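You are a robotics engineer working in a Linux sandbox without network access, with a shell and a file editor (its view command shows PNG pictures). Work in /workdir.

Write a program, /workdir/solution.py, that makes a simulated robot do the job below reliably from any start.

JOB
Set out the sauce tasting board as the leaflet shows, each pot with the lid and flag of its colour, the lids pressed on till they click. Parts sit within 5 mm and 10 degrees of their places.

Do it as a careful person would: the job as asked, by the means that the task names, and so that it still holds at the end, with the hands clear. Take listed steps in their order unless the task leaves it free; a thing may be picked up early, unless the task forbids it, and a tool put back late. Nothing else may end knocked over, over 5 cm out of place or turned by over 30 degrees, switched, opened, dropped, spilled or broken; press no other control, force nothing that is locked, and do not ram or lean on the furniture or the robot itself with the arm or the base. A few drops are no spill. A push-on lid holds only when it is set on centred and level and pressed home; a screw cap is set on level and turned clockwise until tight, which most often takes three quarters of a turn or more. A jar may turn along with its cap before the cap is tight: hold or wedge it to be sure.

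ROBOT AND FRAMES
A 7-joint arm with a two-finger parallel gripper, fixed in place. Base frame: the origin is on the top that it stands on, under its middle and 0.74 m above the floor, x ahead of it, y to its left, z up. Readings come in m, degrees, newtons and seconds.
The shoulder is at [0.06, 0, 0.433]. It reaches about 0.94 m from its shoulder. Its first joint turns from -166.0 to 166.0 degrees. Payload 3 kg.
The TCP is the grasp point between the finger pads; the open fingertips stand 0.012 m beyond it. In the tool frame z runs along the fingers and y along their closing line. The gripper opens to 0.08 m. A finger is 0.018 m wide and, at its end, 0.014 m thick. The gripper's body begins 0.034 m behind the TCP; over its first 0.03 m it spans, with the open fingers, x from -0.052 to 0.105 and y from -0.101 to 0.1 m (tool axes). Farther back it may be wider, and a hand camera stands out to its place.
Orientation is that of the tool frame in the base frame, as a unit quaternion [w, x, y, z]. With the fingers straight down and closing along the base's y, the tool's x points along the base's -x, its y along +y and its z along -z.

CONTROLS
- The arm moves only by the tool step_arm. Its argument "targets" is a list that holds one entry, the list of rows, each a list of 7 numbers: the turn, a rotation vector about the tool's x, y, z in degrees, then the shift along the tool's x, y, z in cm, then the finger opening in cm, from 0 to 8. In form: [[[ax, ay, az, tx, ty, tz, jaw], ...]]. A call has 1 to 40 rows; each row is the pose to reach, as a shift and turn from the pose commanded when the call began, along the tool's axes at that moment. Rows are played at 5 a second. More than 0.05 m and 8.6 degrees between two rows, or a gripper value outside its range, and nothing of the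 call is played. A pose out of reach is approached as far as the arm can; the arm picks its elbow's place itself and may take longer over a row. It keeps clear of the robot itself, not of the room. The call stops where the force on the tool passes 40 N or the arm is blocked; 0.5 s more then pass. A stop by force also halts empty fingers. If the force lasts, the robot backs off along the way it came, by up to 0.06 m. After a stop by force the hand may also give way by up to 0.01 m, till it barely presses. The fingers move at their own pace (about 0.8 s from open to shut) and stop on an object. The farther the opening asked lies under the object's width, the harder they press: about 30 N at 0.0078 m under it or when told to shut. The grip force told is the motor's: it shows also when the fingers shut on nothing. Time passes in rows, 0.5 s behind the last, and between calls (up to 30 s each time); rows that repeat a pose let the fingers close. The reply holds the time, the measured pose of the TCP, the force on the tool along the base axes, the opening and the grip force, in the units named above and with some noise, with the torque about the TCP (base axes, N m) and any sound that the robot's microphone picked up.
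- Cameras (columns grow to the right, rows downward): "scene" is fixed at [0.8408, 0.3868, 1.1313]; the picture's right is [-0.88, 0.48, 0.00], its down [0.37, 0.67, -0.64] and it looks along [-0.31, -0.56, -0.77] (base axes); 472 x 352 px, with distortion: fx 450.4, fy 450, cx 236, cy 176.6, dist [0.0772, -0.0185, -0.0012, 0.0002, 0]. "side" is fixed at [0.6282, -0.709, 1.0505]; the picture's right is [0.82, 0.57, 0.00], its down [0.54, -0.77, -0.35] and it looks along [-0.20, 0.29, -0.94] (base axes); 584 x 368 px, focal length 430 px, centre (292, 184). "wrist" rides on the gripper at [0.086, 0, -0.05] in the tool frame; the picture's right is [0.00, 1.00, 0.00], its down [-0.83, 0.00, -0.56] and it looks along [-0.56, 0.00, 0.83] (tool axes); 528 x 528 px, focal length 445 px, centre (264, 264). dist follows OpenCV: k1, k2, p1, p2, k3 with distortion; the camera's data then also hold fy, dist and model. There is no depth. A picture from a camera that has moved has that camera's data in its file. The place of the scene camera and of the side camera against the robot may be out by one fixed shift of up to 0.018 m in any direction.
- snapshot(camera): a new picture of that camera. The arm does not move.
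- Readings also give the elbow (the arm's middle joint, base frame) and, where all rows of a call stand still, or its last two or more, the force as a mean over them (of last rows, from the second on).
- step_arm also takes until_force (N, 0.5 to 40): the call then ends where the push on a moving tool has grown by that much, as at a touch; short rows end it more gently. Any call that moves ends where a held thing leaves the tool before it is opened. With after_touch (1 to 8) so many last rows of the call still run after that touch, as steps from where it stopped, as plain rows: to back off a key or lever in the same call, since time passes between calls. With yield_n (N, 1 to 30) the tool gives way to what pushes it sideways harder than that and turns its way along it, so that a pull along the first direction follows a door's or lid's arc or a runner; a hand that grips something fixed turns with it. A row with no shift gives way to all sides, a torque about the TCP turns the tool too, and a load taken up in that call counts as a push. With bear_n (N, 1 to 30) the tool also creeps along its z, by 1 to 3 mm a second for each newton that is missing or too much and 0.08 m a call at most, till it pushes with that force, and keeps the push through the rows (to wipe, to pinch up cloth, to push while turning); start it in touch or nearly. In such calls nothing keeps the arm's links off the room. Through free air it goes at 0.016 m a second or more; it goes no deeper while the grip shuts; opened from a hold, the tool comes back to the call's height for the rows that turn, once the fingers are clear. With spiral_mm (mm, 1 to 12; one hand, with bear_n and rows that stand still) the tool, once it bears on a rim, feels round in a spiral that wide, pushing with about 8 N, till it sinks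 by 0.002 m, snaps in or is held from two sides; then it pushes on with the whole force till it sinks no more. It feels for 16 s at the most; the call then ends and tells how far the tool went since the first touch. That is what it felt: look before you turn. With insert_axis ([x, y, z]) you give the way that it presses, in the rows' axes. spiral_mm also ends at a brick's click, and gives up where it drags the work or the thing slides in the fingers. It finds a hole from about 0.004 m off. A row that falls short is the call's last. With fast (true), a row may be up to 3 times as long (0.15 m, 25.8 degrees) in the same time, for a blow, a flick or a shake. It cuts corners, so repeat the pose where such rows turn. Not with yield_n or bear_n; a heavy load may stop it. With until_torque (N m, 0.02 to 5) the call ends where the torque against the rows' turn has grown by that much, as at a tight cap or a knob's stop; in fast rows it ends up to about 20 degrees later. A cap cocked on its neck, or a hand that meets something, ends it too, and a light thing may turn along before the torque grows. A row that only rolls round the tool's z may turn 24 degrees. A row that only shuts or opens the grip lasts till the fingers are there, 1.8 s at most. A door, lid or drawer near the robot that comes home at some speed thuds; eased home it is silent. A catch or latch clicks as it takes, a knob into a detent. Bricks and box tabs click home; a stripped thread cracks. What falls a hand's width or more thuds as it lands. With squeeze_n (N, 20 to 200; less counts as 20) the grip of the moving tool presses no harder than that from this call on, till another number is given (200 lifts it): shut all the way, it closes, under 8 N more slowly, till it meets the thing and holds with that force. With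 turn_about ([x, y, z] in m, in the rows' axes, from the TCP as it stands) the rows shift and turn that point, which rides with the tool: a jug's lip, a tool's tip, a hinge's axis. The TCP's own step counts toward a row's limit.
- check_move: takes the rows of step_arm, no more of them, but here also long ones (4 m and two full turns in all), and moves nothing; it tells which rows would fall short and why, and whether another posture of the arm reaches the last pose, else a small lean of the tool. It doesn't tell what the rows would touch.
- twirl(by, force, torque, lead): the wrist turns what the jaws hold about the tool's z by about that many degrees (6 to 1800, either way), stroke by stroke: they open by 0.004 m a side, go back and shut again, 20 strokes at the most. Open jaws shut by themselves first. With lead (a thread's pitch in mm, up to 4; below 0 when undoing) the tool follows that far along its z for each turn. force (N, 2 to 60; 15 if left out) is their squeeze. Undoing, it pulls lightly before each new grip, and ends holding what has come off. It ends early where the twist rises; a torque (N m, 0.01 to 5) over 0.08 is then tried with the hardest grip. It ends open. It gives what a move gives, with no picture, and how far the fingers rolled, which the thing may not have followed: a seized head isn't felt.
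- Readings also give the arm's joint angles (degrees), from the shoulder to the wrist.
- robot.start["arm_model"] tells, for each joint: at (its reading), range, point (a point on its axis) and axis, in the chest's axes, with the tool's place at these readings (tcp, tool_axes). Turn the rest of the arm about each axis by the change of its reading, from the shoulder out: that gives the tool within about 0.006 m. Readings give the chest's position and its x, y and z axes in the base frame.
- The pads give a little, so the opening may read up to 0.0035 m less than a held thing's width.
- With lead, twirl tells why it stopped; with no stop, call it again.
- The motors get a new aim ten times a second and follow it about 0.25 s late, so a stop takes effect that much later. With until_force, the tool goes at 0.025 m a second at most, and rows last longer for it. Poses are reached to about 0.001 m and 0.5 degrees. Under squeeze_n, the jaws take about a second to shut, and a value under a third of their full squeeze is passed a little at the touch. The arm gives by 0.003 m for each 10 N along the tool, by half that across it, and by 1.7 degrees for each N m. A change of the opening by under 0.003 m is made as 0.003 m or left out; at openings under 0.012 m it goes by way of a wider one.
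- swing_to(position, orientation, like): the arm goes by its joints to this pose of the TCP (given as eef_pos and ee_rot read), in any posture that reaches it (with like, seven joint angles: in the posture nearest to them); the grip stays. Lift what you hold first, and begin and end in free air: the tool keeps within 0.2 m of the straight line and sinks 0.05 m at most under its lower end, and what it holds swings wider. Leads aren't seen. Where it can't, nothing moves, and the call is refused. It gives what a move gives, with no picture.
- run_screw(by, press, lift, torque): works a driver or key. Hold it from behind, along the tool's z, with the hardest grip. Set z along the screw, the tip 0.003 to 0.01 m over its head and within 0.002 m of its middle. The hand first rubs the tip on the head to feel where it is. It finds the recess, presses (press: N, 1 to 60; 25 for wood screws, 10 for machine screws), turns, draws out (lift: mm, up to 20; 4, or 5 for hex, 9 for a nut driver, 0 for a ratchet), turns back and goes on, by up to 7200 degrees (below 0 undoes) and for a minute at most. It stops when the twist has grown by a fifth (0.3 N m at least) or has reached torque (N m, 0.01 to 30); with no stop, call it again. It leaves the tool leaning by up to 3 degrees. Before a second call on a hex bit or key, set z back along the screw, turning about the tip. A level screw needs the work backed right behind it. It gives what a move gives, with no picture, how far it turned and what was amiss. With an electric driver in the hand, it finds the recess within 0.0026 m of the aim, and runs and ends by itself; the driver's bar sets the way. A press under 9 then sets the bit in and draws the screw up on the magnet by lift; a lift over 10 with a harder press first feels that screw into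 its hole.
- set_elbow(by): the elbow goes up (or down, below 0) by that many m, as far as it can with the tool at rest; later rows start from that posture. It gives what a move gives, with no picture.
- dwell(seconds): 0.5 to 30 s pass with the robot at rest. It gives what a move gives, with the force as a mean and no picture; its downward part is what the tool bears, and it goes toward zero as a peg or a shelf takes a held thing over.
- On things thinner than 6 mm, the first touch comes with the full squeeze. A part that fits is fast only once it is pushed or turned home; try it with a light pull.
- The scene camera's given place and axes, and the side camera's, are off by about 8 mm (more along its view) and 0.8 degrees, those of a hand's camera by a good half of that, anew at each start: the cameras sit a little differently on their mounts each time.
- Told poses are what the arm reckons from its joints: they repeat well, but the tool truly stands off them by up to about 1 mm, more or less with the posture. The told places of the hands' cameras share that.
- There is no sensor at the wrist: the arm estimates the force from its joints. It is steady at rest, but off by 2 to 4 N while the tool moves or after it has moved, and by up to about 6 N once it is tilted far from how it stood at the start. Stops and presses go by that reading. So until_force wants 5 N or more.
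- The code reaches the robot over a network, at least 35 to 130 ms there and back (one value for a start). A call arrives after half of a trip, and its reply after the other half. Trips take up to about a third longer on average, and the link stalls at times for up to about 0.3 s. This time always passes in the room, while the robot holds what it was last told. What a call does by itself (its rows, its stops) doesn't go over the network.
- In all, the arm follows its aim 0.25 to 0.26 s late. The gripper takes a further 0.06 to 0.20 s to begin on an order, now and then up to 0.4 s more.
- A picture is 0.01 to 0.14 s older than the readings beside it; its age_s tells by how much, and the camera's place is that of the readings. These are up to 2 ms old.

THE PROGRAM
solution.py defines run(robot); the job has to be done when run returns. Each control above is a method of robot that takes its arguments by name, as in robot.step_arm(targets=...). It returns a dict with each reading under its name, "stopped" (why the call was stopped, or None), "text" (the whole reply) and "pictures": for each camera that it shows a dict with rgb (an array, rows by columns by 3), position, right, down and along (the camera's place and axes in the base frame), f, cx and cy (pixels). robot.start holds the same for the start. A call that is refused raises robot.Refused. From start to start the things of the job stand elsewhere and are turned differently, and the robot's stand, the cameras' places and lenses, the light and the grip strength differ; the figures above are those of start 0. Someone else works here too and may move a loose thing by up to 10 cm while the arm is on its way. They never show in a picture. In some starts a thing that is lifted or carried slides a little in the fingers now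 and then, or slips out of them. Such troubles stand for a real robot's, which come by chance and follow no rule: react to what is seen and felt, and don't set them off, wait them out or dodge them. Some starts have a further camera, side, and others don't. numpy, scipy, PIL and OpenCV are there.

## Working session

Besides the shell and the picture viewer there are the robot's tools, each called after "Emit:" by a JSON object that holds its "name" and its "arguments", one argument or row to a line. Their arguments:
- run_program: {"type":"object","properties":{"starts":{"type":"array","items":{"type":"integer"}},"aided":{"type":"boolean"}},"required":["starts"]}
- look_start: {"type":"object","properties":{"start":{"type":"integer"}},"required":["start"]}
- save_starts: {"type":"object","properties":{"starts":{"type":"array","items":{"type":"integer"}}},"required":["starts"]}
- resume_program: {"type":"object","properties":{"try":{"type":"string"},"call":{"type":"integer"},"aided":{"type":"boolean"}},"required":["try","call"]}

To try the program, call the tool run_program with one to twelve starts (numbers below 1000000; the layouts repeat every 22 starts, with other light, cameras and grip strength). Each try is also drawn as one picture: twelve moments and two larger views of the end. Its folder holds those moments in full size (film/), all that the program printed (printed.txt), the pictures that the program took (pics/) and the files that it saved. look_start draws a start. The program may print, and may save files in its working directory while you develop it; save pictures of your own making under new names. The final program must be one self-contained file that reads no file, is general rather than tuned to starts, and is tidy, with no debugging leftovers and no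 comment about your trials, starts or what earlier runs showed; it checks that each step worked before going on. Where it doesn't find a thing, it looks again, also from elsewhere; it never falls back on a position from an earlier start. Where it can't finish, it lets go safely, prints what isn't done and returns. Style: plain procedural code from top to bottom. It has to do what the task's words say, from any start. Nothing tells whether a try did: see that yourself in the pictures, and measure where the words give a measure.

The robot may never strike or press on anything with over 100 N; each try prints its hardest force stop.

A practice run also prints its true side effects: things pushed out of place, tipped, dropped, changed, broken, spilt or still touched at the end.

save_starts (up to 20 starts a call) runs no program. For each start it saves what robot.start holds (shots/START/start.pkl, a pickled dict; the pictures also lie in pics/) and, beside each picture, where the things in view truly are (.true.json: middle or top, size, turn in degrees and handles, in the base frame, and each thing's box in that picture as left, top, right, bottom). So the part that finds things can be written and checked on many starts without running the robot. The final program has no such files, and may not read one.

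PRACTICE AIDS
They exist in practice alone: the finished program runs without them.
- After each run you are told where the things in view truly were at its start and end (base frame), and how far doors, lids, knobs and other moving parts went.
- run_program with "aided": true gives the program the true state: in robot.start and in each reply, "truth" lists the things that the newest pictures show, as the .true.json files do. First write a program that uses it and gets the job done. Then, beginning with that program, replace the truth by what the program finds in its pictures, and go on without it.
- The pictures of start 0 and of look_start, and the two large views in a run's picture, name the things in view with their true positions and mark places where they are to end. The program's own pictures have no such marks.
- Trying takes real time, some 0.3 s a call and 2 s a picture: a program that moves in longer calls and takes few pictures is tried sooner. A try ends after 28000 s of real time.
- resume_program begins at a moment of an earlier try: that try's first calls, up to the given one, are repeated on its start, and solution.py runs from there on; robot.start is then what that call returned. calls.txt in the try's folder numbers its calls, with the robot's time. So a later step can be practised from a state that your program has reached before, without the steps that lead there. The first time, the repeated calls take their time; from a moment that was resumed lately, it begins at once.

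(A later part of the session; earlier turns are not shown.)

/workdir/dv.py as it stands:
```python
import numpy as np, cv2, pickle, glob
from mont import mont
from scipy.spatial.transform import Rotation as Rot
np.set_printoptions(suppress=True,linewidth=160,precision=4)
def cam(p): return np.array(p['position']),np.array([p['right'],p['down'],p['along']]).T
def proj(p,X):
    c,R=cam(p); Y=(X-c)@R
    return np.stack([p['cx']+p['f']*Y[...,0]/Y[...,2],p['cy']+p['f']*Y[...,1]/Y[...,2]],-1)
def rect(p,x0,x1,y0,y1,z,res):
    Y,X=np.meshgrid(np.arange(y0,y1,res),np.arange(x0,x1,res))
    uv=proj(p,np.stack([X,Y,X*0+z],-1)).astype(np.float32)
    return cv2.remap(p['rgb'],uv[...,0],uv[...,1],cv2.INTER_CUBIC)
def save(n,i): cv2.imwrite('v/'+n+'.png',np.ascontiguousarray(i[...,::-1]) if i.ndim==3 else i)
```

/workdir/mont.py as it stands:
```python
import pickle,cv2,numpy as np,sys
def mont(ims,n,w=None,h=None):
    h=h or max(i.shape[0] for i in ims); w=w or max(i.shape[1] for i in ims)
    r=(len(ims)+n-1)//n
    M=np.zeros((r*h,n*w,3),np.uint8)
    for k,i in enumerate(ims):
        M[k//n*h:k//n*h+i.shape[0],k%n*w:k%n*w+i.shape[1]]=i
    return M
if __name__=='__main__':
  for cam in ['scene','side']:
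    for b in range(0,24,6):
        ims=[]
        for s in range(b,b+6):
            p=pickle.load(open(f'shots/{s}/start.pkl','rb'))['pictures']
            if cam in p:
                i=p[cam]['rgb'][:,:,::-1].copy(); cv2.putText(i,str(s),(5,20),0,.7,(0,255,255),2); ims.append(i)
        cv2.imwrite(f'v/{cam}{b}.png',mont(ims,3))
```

Emit:
{"name": "run_program", "arguments": {
  "starts": [0,1,2,4,5,6,7,8,9,10,11,12],
  "aided": true
}}

```text
start 0: the program ran to its end; ended at 66 s after 55 calls; force stops 0; side effects: none; picture: runs/007_start0/film.png
truly, at the start (base frame, m): maple sauce pot middle [0.464, -0.655, 0.031], turned 17.0 degrees; yellow flag middle [0.44, -0.326, 0.05], turned 90.0 degrees; ginger sauce pot middle [0.379, -0.736, 0.031], turned 34.0 degrees; orange flag middle [0.44, -0.462, 0.05], turned 90.0 degrees; chilli sauce pot middle [0.505, -0.358, 0.027], turned 142.0 degrees; red flag middle [0.44, -0.258, 0.05], turned 90.0 degrees; herb sauce pot middle [0.345, -0.597, 0.031], turned 90.0 degrees; green flag middle [0.44, -0.394, 0.05], turned 90.0 degrees; celery cup middle [0.18, -0.792, 0.021], turned -160.0 degrees; carrot cup middle [0.209, -0.673, 0.055], turned 3.0 degrees; board handle middle [0.238, -0.12, 0.046], turned 90.0 degrees; board handle middle [0.238, -0.04, 0.046], turned 90.0 degrees; yellow pot lid middle [0.447, -0.154, 0.016], turned -176.0 degrees; orange pot lid middle [0.495, -0.268, 0.014], turned 157.0 degrees; red pot lid middle [0.304, 0.023, 0.015], turned 1.0 degrees; green pot lid middle [0.47, 0.027, 0.013], turned -78.0 degrees
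truly, at the end (base frame, m): maple sauce pot middle [0.464, -0.655, 0.031], turned 17.0 degrees; yellow flag middle [0.44, -0.326, 0.05], turned 90.0 degrees; ginger sauce pot middle [0.379, -0.736, 0.031], turned 34.0 degrees; orange flag middle [0.44, -0.462, 0.05], turned 90.0 degrees; chilli sauce pot middle [0.505, -0.358, 0.027], turned 142.0 degrees; red flag middle [0.44, -0.258, 0.05], turned 90.0 degrees; herb sauce pot middle [0.345, -0.597, 0.031], turned 90.0 degrees; green flag middle [0.44, -0.394, 0.05], turned 90.0 degrees; celery cup middle [0.18, -0.792, 0.021], turned -160.0 degrees; carrot cup middle [0.209, -0.673, 0.055], turned 3.0 degrees; board handle middle [0.238, -0.12, 0.046], turned 90.0 degrees; board handle middle [0.238, -0.04, 0.046], turned 90.0 degrees; yellow pot lid middle [0.447, -0.154, 0.016], turned -176.0 degrees; orange pot lid middle [0.495, -0.268, 0.014], turned 157.0 degrees; red pot lid middle [0.304, 0.023, 0.015], turned 1.0 degrees; green pot lid middle [0.47, 0.027, 0.013], turned -78.0 degrees
61

start 1: the program ran to its end; ended at 67 s after 57 calls; force stops 0; side effects: none; picture: runs/007_start1/film.png
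truly, at the start (base frame, m): maple sauce pot middle [0.523, -0.676, 0.022], turned -77.0 degrees; yellow flag middle [0.44, -0.326, 0.05], turned 90.0 degrees; ginger sauce pot middle [0.322, -0.688, 0.031], turned 162.0 degrees; orange flag middle [0.44, -0.462, 0.05], turned 90.0 degrees; chilli sauce pot middle [0.506, -0.508, 0.026], turned 121.0 degrees; red flag middle [0.44, -0.258, 0.05], turned 90.0 degrees; herb sauce pot middle [0.408, -0.604, 0.031], turned -5.0 degrees; green flag middle [0.44, -0.394, 0.05], turned 90.0 degrees; celery cup middle [0.423, -0.529, 0.055], turned -8.0 degrees; carrot cup middle [0.204, -0.663, 0.055], turned -166.0 degrees; board handle middle [0.238, -0.12, 0.046], turned 90.0 degrees; board handle middle [0.238, -0.04, 0.046], turned 90.0 degrees; yellow pot lid middle [0.355, -0.123, 0.016], turned 90.0 degrees; orange pot lid middle [0.506, -0.221, 0.012], turned 36.0 degrees; red pot lid middle [0.403, 0.013, 0.016], turned -109.0 degrees; green pot lid middle [0.485, 0.028, 0.012], turned -1.0 degrees
truly, at the end (base frame, m): maple sauce pot middle [0.523, -0.676, 0.022], turned -77.0 degrees; yellow flag middle [0.44, -0.326, 0.05], turned 90.0 degrees; ginger sauce pot middle [0.322, -0.688, 0.031], turned 162.0 degrees; orange flag middle [0.44, -0.462, 0.05], turned 90.0 degrees; chilli sauce pot middle [0.506, -0.508, 0.026], turned 121.0 degrees; red flag middle [0.44, -0.258, 0.05], turned 90.0 degrees; herb sauce pot middle [0.408, -0.604, 0.031], turned -5.0 degrees; green flag middle [0.44, -0.394, 0.05], turned 90.0 degrees; celery cup middle [0.423, -0.529, 0.055], turned -8.0 degrees; carrot cup middle [0.204, -0.663, 0.055], turned -166.0 degrees; board handle middle [0.238, -0.12, 0.046],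 turned 90.0 degrees; board handle middle [0.238, -0.04, 0.046], turned 90.0 degrees; yellow pot lid middle [0.355, -0.123, 0.016], turned 90.0 degrees; orange pot lid middle [0.506, -0.221, 0.012], turned 36.0 degrees; red pot lid middle [0.403, 0.013, 0.016], turned -109.0 degrees; green pot lid middle [0.485, 0.028, 0.012], turned -1.0 degrees
65

start 2: the program ran to its end; ended at 65 s after 56 calls; force stops 0; side effects: none; picture: runs/007_start2/film.png
truly, at the start (base frame, m): maple sauce pot middle [0.45, -0.722, 0.031], turned -170.0 degrees; yellow flag middle [0.44, -0.326, 0.05], turned 90.0 degrees; ginger sauce pot middle [0.319, -0.687, 0.031], turned 35.0 degrees; orange flag middle [0.44, -0.462, 0.05], turned 90.0 degrees; chilli sauce pot middle [0.504, -0.574, 0.027], turned -112.0 degrees; red flag middle [0.44, -0.258, 0.05], turned 90.0 degrees; herb sauce pot middle [0.156, -0.638, 0.027], turned -173.0 degrees; green flag middle [0.44, -0.394, 0.05], turned 90.0 degrees; celery cup middle [0.24, -0.597, 0.055], turned 90.0 degrees; carrot cup middle [0.208, -0.722, 0.055], turned -131.0 degrees; board handle middle [0.238, -0.12, 0.046], turned 90.0 degrees; board handle middle [0.238, -0.04, 0.046], turned 90.0 degrees; yellow pot lid middle [0.355, -0.123, 0.016], turned 90.0 degrees; orange pot lid middle [0.471, -0.165, 0.016], turned 145.0 degrees; red pot lid middle [0.355, -0.033, 0.016], turned 90.0 degrees; green pot lid middle [0.445, -0.001, 0.016], turned 147.0 degrees
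truly, at the end (base frame, m): maple sauce pot middle [0.45, -0.722, 0.031], turned -170.0 degrees; yellow flag middle [0.44, -0.326, 0.05], turned 90.0 degrees; ginger sauce pot middle [0.319, -0.687, 0.031], turned 35.0 degrees; orange flag middle [0.44, -0.462, 0.05], turned 90.0 degrees; chilli sauce pot middle [0.504, -0.574, 0.027], turned -112.0 degrees; red flag middle [0.44, -0.258, 0.05], turned 90.0 degrees; herb sauce pot middle [0.156, -0.638, 0.027], turned -173.0 degrees; green flag middle [0.44, -0.394, 0.05], turned 90.0 degrees; celery cup middle [0.24, -0.597, 0.055], turned 90.0 degrees; carrot cup middle [0.208, -0.722, 0.055], turned -131.0 degrees; board handle middle [0.238, -0.12, 0.046], turned 90.0 degrees; board handle middle [0.238, -0.04, 0.046], turned 90.0 degrees; yellow pot lid middle [0.355, -0.123, 0.016], turned 90.0 degrees; orange pot lid middle [0.471, -0.165, 0.016], turned 145.0 degrees; red pot lid middle [0.355, -0.033, 0.016], turned 90.0 degrees; green pot lid middle [0.445, -0.001, 0.016], turned 147.0 degrees
64

start 4: the program ran to its end; ended at 67 s after 55 calls; force stops 0; side effects: none; picture: runs/007_start4/film.png
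truly, at the start (base frame, m): maple sauce pot middle [0.513, -0.707, 0.031], turned 42.0 degrees; yellow flag middle [0.49, -0.326, 0.05], turned 90.0 degrees; ginger sauce pot middle [0.364, -0.737, 0.031], turned -113.0 degrees; orange flag middle [0.49, -0.462, 0.05], turned 90.0 degrees; chilli sauce pot middle [0.556, -0.466, 0.026], turned -70.0 degrees; red flag middle [0.49, -0.258, 0.05], turned 90.0 degrees; herb sauce pot middle [0.558, -0.298, 0.026], turned 22.0 degrees; green flag middle [0.49, -0.394, 0.05], turned 90.0 degrees; celery cup middle [0.376, -0.585, 0.055], turned 137.0 degrees; carrot cup middle [0.17, -0.722, 0.022], turned 84.0 degrees; board handle middle [0.288, -0.12, 0.046], turned 90.0 degrees; board handle middle [0.288, -0.04, 0.046], turned 90.0 degrees; yellow pot lid middle [0.405, -0.123, 0.016], turned 90.0 degrees; orange pot lid middle [0.543, -0.122, 0.015], turned 106.0 degrees; red pot lid middle [0.39, -0.034, 0.016], turned 21.0 degrees; green pot lid middle [0.55, 0.001, 0.012], turned -20.0 degrees
truly, at the end (base frame, m): maple sauce pot middle [0.513, -0.707, 0.031], turned 42.0 degrees; yellow flag middle [0.49, -0.326, 0.05], turned 90.0 degrees; ginger sauce pot middle [0.364, -0.737, 0.031], turned -113.0 degrees; orange flag middle [0.49, -0.462, 0.05], turned 90.0 degrees; chilli sauce pot middle [0.556, -0.466, 0.026], turned -70.0 degrees; red flag middle [0.49, -0.258, 0.05], turned 90.0 degrees; herb sauce pot middle [0.558, -0.298, 0.026], turned 22.0 degrees; green flag middle [0.49, -0.394, 0.05], turned 90.0 degrees; celery cup middle [0.376, -0.585, 0.055], turned 137.0 degrees; carrot cup middle [0.17, -0.722, 0.022], turned 84.0 degrees; board handle middle [0.288, -0.12, 0.046], turned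 90.0 degrees; board handle middle [0.288, -0.04, 0.046], turned 90.0 degrees; yellow pot lid middle [0.405, -0.123, 0.016], turned 90.0 degrees; orange pot lid middle [0.543, -0.122, 0.015], turned 106.0 degrees; red pot lid middle [0.39, -0.034, 0.016], turned 21.0 degrees; green pot lid middle [0.55, 0.001, 0.012], turned -20.0 degrees
65

start 5: the program ran to its end; ended at 64 s after 57 calls; force stops 0; side effects: none; picture: runs/007_start5/film.png
truly, at the start (base frame, m): maple sauce pot middle [0.486, -0.728, 0.031], turned 82.0 degrees; yellow flag middle [0.44, -0.326, 0.05], turned 90.0 degrees; ginger sauce pot middle [0.485, -0.568, 0.031], turned 146.0 degrees; orange flag middle [0.44, -0.462, 0.05], turned 90.0 degrees; chilli sauce pot middle [0.489, -0.273, 0.031], turned 175.0 degrees; red flag middle [0.44, -0.258, 0.05], turned 90.0 degrees; herb sauce pot middle [0.395, -0.499, 0.031], turned -2.0 degrees; green flag middle [0.44, -0.394, 0.05], turned 90.0 degrees; celery cup middle [0.334, -0.591, 0.055], turned -46.0 degrees; carrot cup middle [0.26, -0.708, 0.055], turned -35.0 degrees; board handle middle [0.238, -0.12, 0.046], turned 90.0 degrees; board handle middle [0.238, -0.04, 0.046], turned 90.0 degrees; yellow pot lid middle [0.355, -0.123, 0.016], turned 90.0 degrees; orange pot lid middle [0.457, -0.182, 0.016], turned -119.0 degrees; red pot lid middle [0.31, 0.031, 0.013], turned 30.0 degrees; green pot lid middle [0.493, 0.007, 0.012], turned -74.0 degrees
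truly, at the end (base frame, m): maple sauce pot middle [0.486, -0.728, 0.031], turned 82.0 degrees; yellow flag middle [0.44, -0.326, 0.05], turned 90.0 degrees; ginger sauce pot middle [0.485, -0.568, 0.031], turned 146.0 degrees; orange flag middle [0.44, -0.462, 0.05], turned 90.0 degrees; chilli sauce pot middle [0.489, -0.273, 0.031], turned 175.0 degrees; red flag middle [0.44, -0.258, 0.05], turned 90.0 degrees; herb sauce pot middle [0.395, -0.499, 0.031], turned -2.0 degrees; green flag middle [0.44, -0.394, 0.05], turned 90.0 degrees; celery cup middle [0.334, -0.591, 0.055], turned -46.0 degrees; carrot cup middle [0.26, -0.708, 0.055], turned -35.0 degrees; board handle middle [0.238, -0.12, 0.046], turned 90.0 degrees; board handle middle [0.238, -0.04, 0.046], turned 90.0 degrees; yellow pot lid middle [0.355, -0.123, 0.016], turned 90.0 degrees; orange pot lid middle [0.457, -0.182, 0.016], turned -119.0 degrees; red pot lid middle [0.31, 0.031, 0.013], turned 30.0 degrees; green pot lid middle [0.493, 0.007, 0.012], turned -74.0 degrees
63

start 6: the program ran to its end; ended at 60 s after 55 calls; force stops 0; side effects: none; picture: runs/007_start6/film.png
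truly, at the start (base frame, m): maple sauce pot middle [0.508, -0.691, 0.026], turned -39.0 degrees; yellow flag middle [0.44, -0.326, 0.05], turned 90.0 degrees; ginger sauce pot middle [0.152, -0.672, 0.026], turned -3.0 degrees; orange flag middle [0.44, -0.462, 0.05], turned 90.0 degrees; chilli sauce pot middle [0.504, -0.509, 0.027], turned 64.0 degrees; red flag middle [0.44, -0.258, 0.05], turned 90.0 degrees; herb sauce pot middle [0.405, -0.586, 0.031], turned -100.0 degrees; green flag middle [0.44, -0.394, 0.05], turned 90.0 degrees; celery cup middle [0.197, -0.582, 0.055], turned -175.0 degrees; carrot cup middle [0.284, -0.735, 0.055], turned -69.0 degrees; board handle middle [0.238, -0.12, 0.046], turned 90.0 degrees; board handle middle [0.238, -0.04, 0.046], turned 90.0 degrees; yellow pot lid middle [0.349, -0.131, 0.016], turned 176.0 degrees; orange pot lid middle [0.504, -0.357, 0.013], turned -54.0 degrees; red pot lid middle [0.359, -0.046, 0.016], turned 178.0 degrees; green pot lid middle [0.477, -0.029, 0.016], turned -128.0 degrees
truly, at the end (base frame, m): maple sauce pot middle [0.508, -0.691, 0.026], turned -39.0 degrees; yellow flag middle [0.44, -0.326, 0.05], turned 90.0 degrees; ginger sauce pot middle [0.152, -0.672, 0.026], turned -3.0 degrees; orange flag middle [0.44, -0.462, 0.05], turned 90.0 degrees; chilli sauce pot middle [0.504, -0.509, 0.027], turned 64.0 degrees; red flag middle [0.44, -0.258, 0.05], turned 90.0 degrees; herb sauce pot middle [0.405, -0.586, 0.031], turned -100.0 degrees; green flag middle [0.44, -0.394, 0.05], turned 90.0 degrees; celery cup middle [0.197, -0.582, 0.055], turned -175.0 degrees; carrot cup middle [0.284, -0.735, 0.055], turned -69.0 degrees; board handle middle [0.238, -0.12,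 0.046], turned 90.0 degrees; board handle middle [0.238, -0.04, 0.046], turned 90.0 degrees; yellow pot lid middle [0.349, -0.131, 0.016], turned 176.0 degrees; orange pot lid middle [0.504, -0.357, 0.013], turned -54.0 degrees; red pot lid middle [0.359, -0.046, 0.016], turned 178.0 degrees; green pot lid middle [0.477, -0.029, 0.016], turned -128.0 degrees
51

start 7: the program ran to its end; ended at 65 s after 55 calls; force stops 0; side effects: none; picture: runs/007_start7/film.png
truly, at the start (base frame, m): maple sauce pot middle [0.388, -0.718, 0.031], turned -170.0 degrees; yellow flag middle [0.44, -0.326, 0.05], turned 90.0 degrees; ginger sauce pot middle [0.506, -0.446, 0.026], turned -156.0 degrees; orange flag middle [0.44, -0.462, 0.05], turned 90.0 degrees; chilli sauce pot middle [0.245, -0.609, 0.031], turned -121.0 degrees; red flag middle [0.44, -0.258, 0.05], turned 90.0 degrees; herb sauce pot middle [0.452, -0.541, 0.031], turned -8.0 degrees; green flag middle [0.44, -0.394, 0.05], turned 90.0 degrees; celery cup middle [0.263, -0.797, 0.021], turned -179.0 degrees; carrot cup middle [0.24, -0.685, 0.055], turned 90.0 degrees; board handle middle [0.238, -0.12, 0.046], turned 90.0 degrees; board handle middle [0.238, -0.04, 0.046], turned 90.0 degrees; yellow pot lid middle [0.341, -0.109, 0.016], turned -5.0 degrees; orange pot lid middle [0.472, -0.14, 0.016], turned -160.0 degrees; red pot lid middle [0.388, 0.023, 0.015], turned 9.0 degrees; green pot lid middle [0.474, -0.008, 0.016], turned -61.0 degrees
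truly, at the end (base frame, m): maple sauce pot middle [0.388, -0.718, 0.031], turned -170.0 degrees; yellow flag middle [0.44, -0.326, 0.05], turned 90.0 degrees; ginger sauce pot middle [0.506, -0.446, 0.026], turned -156.0 degrees; orange flag middle [0.44, -0.462, 0.05], turned 90.0 degrees; chilli sauce pot middle [0.245, -0.609, 0.031], turned -121.0 degrees; red flag middle [0.44, -0.258, 0.05], turned 90.0 degrees; herb sauce pot middle [0.452, -0.541, 0.031], turned -8.0 degrees; green flag middle [0.44, -0.394, 0.05], turned 90.0 degrees; celery cup middle [0.263, -0.797, 0.021], turned -179.0 degrees; carrot cup middle [0.24, -0.685, 0.055], turned 90.0 degrees; board handle middle [0.238, -0.12, 0.046], turned 90.0 degrees; board handle middle [0.238, -0.04, 0.046], turned 90.0 degrees; yellow pot lid middle [0.341, -0.109, 0.016], turned -5.0 degrees; orange pot lid middle [0.472, -0.14, 0.016], turned -160.0 degrees; red pot lid middle [0.388, 0.023, 0.015], turned 9.0 degrees; green pot lid middle [0.474, -0.008, 0.016], turned -61.0 degrees
60

start 8: the program ran to its end; ended at 63 s after 55 calls; force stops 0; side effects: none; picture: runs/007_start8/film.png
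truly, at the start (base frame, m): maple sauce pot middle [0.74, 0.522, 0.031], turned -80.0 degrees; yellow flag middle [0.376, 0.49, 0.05], turned 180.0 degrees; ginger sauce pot middle [0.72, 0.231, 0.031], turned 86.0 degrees; orange flag middle [0.512, 0.49, 0.05], turned 180.0 degrees; chilli sauce pot middle [0.619, 0.501, 0.031], turned -92.0 degrees; red flag middle [0.308, 0.49, 0.05], turned 180.0 degrees; herb sauce pot middle [0.666, 0.435, 0.031], turned 1.0 degrees; green flag middle [0.444, 0.49, 0.05], turned 180.0 degrees; celery cup middle [0.752, 0.43, 0.055], turned -12.0 degrees; carrot cup middle [0.838, 0.337, 0.022], turned 104.0 degrees; board handle middle [0.17, 0.288, 0.046], turned 180.0 degrees; board handle middle [0.09, 0.288, 0.046], turned 180.0 degrees; yellow pot lid middle [0.173, 0.405, 0.016], turned 180.0 degrees; orange pot lid middle [0.198, 0.542, 0.015], turned 136.0 degrees; red pot lid middle [0.074, 0.399, 0.016], turned -46.0 degrees; green pot lid middle [0.054, 0.501, 0.016], turned -150.0 degrees
truly, at the end (base frame, m): maple sauce pot middle [0.74, 0.522, 0.031], turned -80.0 degrees; yellow flag middle [0.376, 0.49, 0.05], turned 180.0 degrees; ginger sauce pot middle [0.72, 0.231, 0.031], turned 86.0 degrees; orange flag middle [0.512, 0.49, 0.05], turned 180.0 degrees; chilli sauce pot middle [0.619, 0.501, 0.031], turned -92.0 degrees; red flag middle [0.308, 0.49, 0.05], turned 180.0 degrees; herb sauce pot middle [0.666, 0.435, 0.031], turned 1.0 degrees; green flag middle [0.444, 0.49, 0.05], turned 180.0 degrees; celery cup middle [0.752, 0.43, 0.055], turned -12.0 degrees; carrot cup middle [0.838, 0.337, 0.022], turned 104.0 degrees; board handle middle [0.17, 0.288, 0.046], turned 180.0 degrees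; board handle middle [0.09, 0.288, 0.046], turned 180.0 degrees; yellow pot lid middle [0.173, 0.405, 0.016], turned 180.0 degrees; orange pot lid middle [0.198, 0.542, 0.015], turned 136.0 degrees; red pot lid middle [0.074, 0.399, 0.016], turned -46.0 degrees; green pot lid middle [0.054, 0.501, 0.016], turned -150.0 degrees
61

start 9: the program ran to its end; ended at 68 s after 55 calls; force stops 0; side effects: none; picture: runs/007_start9/film.png
truly, at the start (base frame, m): maple sauce pot middle [0.461, -0.707, 0.031], turned 114.0 degrees; yellow flag middle [0.44, -0.326, 0.05], turned 90.0 degrees; ginger sauce pot middle [0.364, -0.728, 0.031], turned 133.0 degrees; orange flag middle [0.44, -0.462, 0.05], turned 90.0 degrees; chilli sauce pot middle [0.469, -0.558, 0.031], turned -133.0 degrees; red flag middle [0.44, -0.258, 0.05], turned 90.0 degrees; herb sauce pot middle [0.503, -0.425, 0.027], turned -147.0 degrees; green flag middle [0.44, -0.394, 0.05], turned 90.0 degrees; celery cup middle [0.124, -0.707, 0.021], turned -106.0 degrees; carrot cup middle [0.268, -0.684, 0.055], turned -99.0 degrees; board handle middle [0.238, -0.12, 0.046], turned 90.0 degrees; board handle middle [0.238, -0.04, 0.046], turned 90.0 degrees; yellow pot lid middle [0.368, -0.108, 0.016], turned 147.0 degrees; orange pot lid middle [0.499, -0.144, 0.014], turned -89.0 degrees; red pot lid middle [0.3, 0.024, 0.015], turned -139.0 degrees; green pot lid middle [0.469, 0.032, 0.012], turned 29.0 degrees
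truly, at the end (base frame, m): maple sauce pot middle [0.461, -0.707, 0.031], turned 114.0 degrees; yellow flag middle [0.44, -0.326, 0.05], turned 90.0 degrees; ginger sauce pot middle [0.364, -0.728, 0.031], turned 133.0 degrees; orange flag middle [0.44, -0.462, 0.05], turned 90.0 degrees; chilli sauce pot middle [0.469, -0.558, 0.031], turned -133.0 degrees; red flag middle [0.44, -0.258, 0.05], turned 90.0 degrees; herb sauce pot middle [0.503, -0.425, 0.027], turned -147.0 degrees; green flag middle [0.44, -0.394, 0.05], turned 90.0 degrees; celery cup middle [0.124, -0.707, 0.021], turned -106.0 degrees; carrot cup middle [0.268, -0.684, 0.055], turned -99.0 degrees; board handle middle [0.238, -0.12, 0.046], turned 90.0 degrees; board handle middle [0.238, -0.04, 0.046], turned 90.0 degrees; yellow pot lid middle [0.368, -0.108, 0.016], turned 147.0 degrees; orange pot lid middle [0.499, -0.144, 0.014], turned -89.0 degrees; red pot lid middle [0.3, 0.024, 0.015], turned -139.0 degrees; green pot lid middle [0.469, 0.032, 0.012], turned 29.0 degrees
54

start 10: the program ran to its end; ended at 66 s after 55 calls; force stops 0; side effects: none; picture: runs/007_start10/film.png
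truly, at the start (base frame, m): maple sauce pot middle [0.456, -0.666, 0.031], turned -29.0 degrees; yellow flag middle [0.44, -0.326, 0.05], turned 90.0 degrees; ginger sauce pot middle [0.176, -0.759, 0.026], turned -81.0 degrees; orange flag middle [0.44, -0.462, 0.05], turned 90.0 degrees; chilli sauce pot middle [0.424, -0.531, 0.031], turned 140.0 degrees; red flag middle [0.44, -0.258, 0.05], turned 90.0 degrees; herb sauce pot middle [0.305, -0.785, 0.023], turned -7.0 degrees; green flag middle [0.44, -0.394, 0.05], turned 90.0 degrees; celery cup middle [0.175, -0.623, 0.055], turned 176.0 degrees; carrot cup middle [0.173, -0.685, 0.055], turned 92.0 degrees; board handle middle [0.238, -0.12, 0.046], turned 90.0 degrees; board handle middle [0.238, -0.04, 0.046], turned 90.0 degrees; yellow pot lid middle [0.438, -0.075, 0.016], turned -69.0 degrees; orange pot lid middle [0.485, -0.192, 0.016], turned 102.0 degrees; red pot lid middle [0.319, 0.029, 0.013], turned -153.0 degrees; green pot lid middle [0.495, 0.022, 0.011], turned -108.0 degrees
truly, at the end (base frame, m): maple sauce pot middle [0.456, -0.666, 0.031], turned -29.0 degrees; yellow flag middle [0.44, -0.326, 0.05], turned 90.0 degrees; ginger sauce pot middle [0.176, -0.759, 0.026], turned -81.0 degrees; orange flag middle [0.44, -0.462, 0.05], turned 90.0 degrees; chilli sauce pot middle [0.424, -0.531, 0.031], turned 140.0 degrees; red flag middle [0.44, -0.258, 0.05], turned 90.0 degrees; herb sauce pot middle [0.305, -0.785, 0.023], turned -7.0 degrees; green flag middle [0.44, -0.394, 0.05], turned 90.0 degrees; celery cup middle [0.175, -0.623, 0.055], turned 176.0 degrees; carrot cup middle [0.173, -0.685, 0.055], turned 92.0 degrees; board handle middle [0.238, -0.12, 0.046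], turned 90.0 degrees; board handle middle [0.238, -0.04, 0.046], turned 90.0 degrees; yellow pot lid middle [0.438, -0.075, 0.016], turned -69.0 degrees; orange pot lid middle [0.485, -0.192, 0.016], turned 102.0 degrees; red pot lid middle [0.319, 0.029, 0.013], turned -153.0 degrees; green pot lid middle [0.495, 0.022, 0.011], turned -108.0 degrees
54

start 11: the program ran to its end; ended at 65 s after 55 calls; force stops 0; side effects: none; picture: runs/007_start11/film.png
truly, at the start (base frame, m): maple sauce pot middle [0.726, -0.15, 0.031], turned 19.0 degrees; yellow flag middle [0.542, 0.081, 0.05], turned 135.0 degrees; ginger sauce pot middle [0.602, -0.428, 0.023], turned 131.0 degrees; orange flag middle [0.638, -0.015, 0.05], turned 135.0 degrees; chilli sauce pot middle [0.633, 0.084, 0.026], turned 139.0 degrees; red flag middle [0.494, 0.129, 0.05], turned 135.0 degrees; herb sauce pot middle [0.704, 0.012, 0.026], turned -41.0 degrees; green flag middle [0.59, 0.033, 0.05], turned 135.0 degrees; celery cup middle [0.622, -0.237, 0.055], turned 24.0 degrees; carrot cup middle [0.722, -0.265, 0.055], turned -43.0 degrees; board handle middle [0.253, 0.084, 0.046], turned 135.0 degrees; board handle middle [0.197, 0.14, 0.046], turned 135.0 degrees; yellow pot lid middle [0.338, 0.164, 0.016], turned 135.0 degrees; orange pot lid middle [0.455, 0.202, 0.016], turned -76.0 degrees; red pot lid middle [0.257, 0.26, 0.016], turned -120.0 degrees; green pot lid middle [0.339, 0.344, 0.013], turned 65.0 degrees
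truly, at the end (base frame, m): maple sauce pot middle [0.726, -0.15, 0.031], turned 19.0 degrees; yellow flag middle [0.542, 0.081, 0.05], turned 135.0 degrees; ginger sauce pot middle [0.602, -0.428, 0.023], turned 131.0 degrees; orange flag middle [0.638, -0.015, 0.05], turned 135.0 degrees; chilli sauce pot middle [0.633, 0.084, 0.026], turned 139.0 degrees; red flag middle [0.494, 0.129, 0.05], turned 135.0 degrees; herb sauce pot middle [0.704, 0.012, 0.026], turned -41.0 degrees; green flag middle [0.59, 0.033, 0.05], turned 135.0 degrees; celery cup middle [0.622, -0.237, 0.055], turned 24.0 degrees; carrot cup middle [0.722, -0.265, 0.055], turned -43.0 degrees; board handle middle [0.253, 0.084, 0.046], turned 135.0 degrees; board handle middle [0.197, 0.14, 0.046], turned 135.0 degrees; yellow pot lid middle [0.338, 0.164, 0.016], turned 135.0 degrees; orange pot lid middle [0.455, 0.202, 0.016], turned -76.0 degrees; red pot lid middle [0.257, 0.26, 0.016], turned -120.0 degrees; green pot lid middle [0.339, 0.344, 0.013], turned 65.0 degrees
61

start 12: the program ran to its end; ended at 66 s after 57 calls; force stops 0; side effects: none; picture: runs/007_start12/film.png
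truly, at the start (base frame, m): maple sauce pot middle [0.413, -0.719, 0.031], turned -25.0 degrees; yellow flag middle [0.44, -0.326, 0.05], turned 90.0 degrees; ginger sauce pot middle [0.526, -0.482, 0.022], turned 100.0 degrees; orange flag middle [0.44, -0.462, 0.05], turned 90.0 degrees; chilli sauce pot middle [0.457, -0.562, 0.031], turned -85.0 degrees; red flag middle [0.44, -0.258, 0.05], turned 90.0 degrees; herb sauce pot middle [0.506, -0.733, 0.026], turned -47.0 degrees; green flag middle [0.44, -0.394, 0.05], turned 90.0 degrees; celery cup middle [0.314, -0.655, 0.055], turned -77.0 degrees; carrot cup middle [0.234, -0.579, 0.055], turned 54.0 degrees; board handle middle [0.238, -0.12, 0.046], turned 90.0 degrees; board handle middle [0.238, -0.04, 0.046], turned 90.0 degrees; yellow pot lid middle [0.355, -0.123, 0.016], turned 90.0 degrees; orange pot lid middle [0.451, -0.079, 0.016], turned 2.0 degrees; red pot lid middle [0.237, 0.023, 0.017], turned -176.0 degrees; green pot lid middle [0.467, 0.021, 0.014], turned -114.0 degrees
truly, at the end (base frame, m): maple sauce pot middle [0.413, -0.719, 0.031], turned -25.0 degrees; yellow flag middle [0.44, -0.326, 0.05], turned 90.0 degrees; ginger sauce pot middle [0.526, -0.482, 0.022], turned 100.0 degrees; orange flag middle [0.44, -0.462, 0.05], turned 90.0 degrees; chilli sauce pot middle [0.457, -0.562, 0.031], turned -85.0 degrees; red flag middle [0.44, -0.258, 0.05], turned 90.0 degrees; herb sauce pot middle [0.506, -0.733, 0.026], turned -47.0 degrees; green flag middle [0.44, -0.394, 0.05], turned 90.0 degrees; celery cup middle [0.314, -0.655, 0.055], turned -77.0 degrees; carrot cup middle [0.234, -0.579, 0.055], turned 54.0 degrees; board handle middle [0.238, -0.12, 0.046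], turned 90.0 degrees; board handle middle [0.238, -0.04, 0.046], turned 90.0 degrees; yellow pot lid middle [0.355, -0.123, 0.016], turned 90.0 degrees; orange pot lid middle [0.451, -0.079, 0.016], turned 2.0 degrees; red pot lid middle [0.237, 0.023, 0.017], turned -176.0 degrees; green pot lid middle [0.467, 0.021, 0.014], turned -114.0 degrees
54
```

```bash
cd /workdir; cat runs/*_start8/out.txt | cut -c1-200; grep -h 'swing\|refused' runs/*/out.txt | cut -c1-150 | sort | uniq -c | sort -rn | head -12
```

```text
[ 41.  27.   3.  64.   0. 116.   4.] [[ 43.  27.   0.  64.   2. 115.   4.]] [1.4 0.3 0.2] 4.0
[35. 24. -4. 94.  7. 70. 28.] [[31. 24.  0. 95.  5. 70. 29.]] [-0.3 -0.8 -0.6] 6.3
[ 46. -10.   6. 144.  10.  52.  45.] [[ 52. -10.  -0. 144.   9.  52.  46.]] [ 0.5  1.  -1. ] 8.8
[ 67. -24.  19. 151.  27.  56.  69.] [[ 87. -23.  -0. 152.  18.  53.  76.]] [-1.1  0.5 -0.7] 11.4
[ 68.  -6.  14. 130.  -3.  82.  -8.] [[ 82.  -5.   0. 130.  -4.  82.  -7.]] [0.4 0.5 0.2] 14.9
[ 50.   7.   1. 116. -16.  79. -32.] [[ 52.   7.  -0. 115. -16.  79. -32.]] [ 0.5 -1.6 -0.1] 17.4
[ 37.  54.  -9.  41. -16. 100. -59.] [[ 36.  54.  -6.  41. -17. 100. -59.]] [-0.5 -0.1 -0.6] 19.9
[  20.   47.   11.   60.  -16.   61. -147.] [[  27.   47.   -0.   60.   -7.   60. -151.]] [-0.3  1.   0.4] 23.4
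[  24.    7.   15.  126.  -12.   40. -133.] [[  39.    7.   -0.  127.   -9.   40. -135.]] [-0.4  0.3 -0.1] 26.0
[  39.  -20.   28.  149.    0.   45. -114.] [[  67.  -17.    0.  149.  -12.   45. -105.]] [0.1 0.  0.7] 28.5
[ 15.  71.   8.  49.   2.  54. -56.] [[ 18.  70.   2.  51.   9.  53. -58.]] [-0.   3.  -2.4] 33.0
[ 36.  73. -16.  48.   7.  55.  56.] [[30. 72. -2. 47. -8. 55. 62.]] [-0.2 -0.3 -0.5] 37.4
[ 62.  31.  13. 121. -22.  38. -27.] [[ 76.  30.  -0. 121. -11.  36. -35.]] [-0.5 -0.  -0.9] 42.7
[ 70.  30.   6. 122.   9.  34.  48.] [[ 75.  30.   1. 122.  13.  34.  45.]] [ 0.3 -0.1  0.1] 46.8
[ 71.  25.  17. 133. -27.  33. -23.] [[ 91.  24.  -1. 133. -12.  30. -33.]] [-0.1 -0.4 -0.3] 51.4
[ 78.  24.  13. 134.   6.  27.  50.] [[ 91.  24.   1. 134.  16.  28.  43.]] [-0.   0.4  0.3] 55.5
[ 70.  -0.  18. 163. -19.  35. -17.] [[ 88.  -0.  -0. 163. -19.  34. -17.]] [-0.4 -0.3  0.3] 59.2
[ 65.  -2.  15. 166.  33.  31.  26.] [[ 80.  -2.  -0. 166.  33.  31.  26.]] [ 0.1  0.2 -0.5] 63.1
      3 swing every row is in reach
```

```bash
cd /workdir
python3 -c "
from dv import *
ims=[]
for s in (0,1,2,4,5,6,7,8,9,10,11,12):
    L=pickle.load(open(f'runs/007_start{s}/log.pkl','rb'))['log']
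    ims.append(L[[1,6,7][len(ims)%3]]['pic']['rgb'])
save('a',cv2.resize(mont(ims,4),None,fx=.9,fy=.9,interpolation=cv2.INTER_AREA))"
```

```text
(no output)
```

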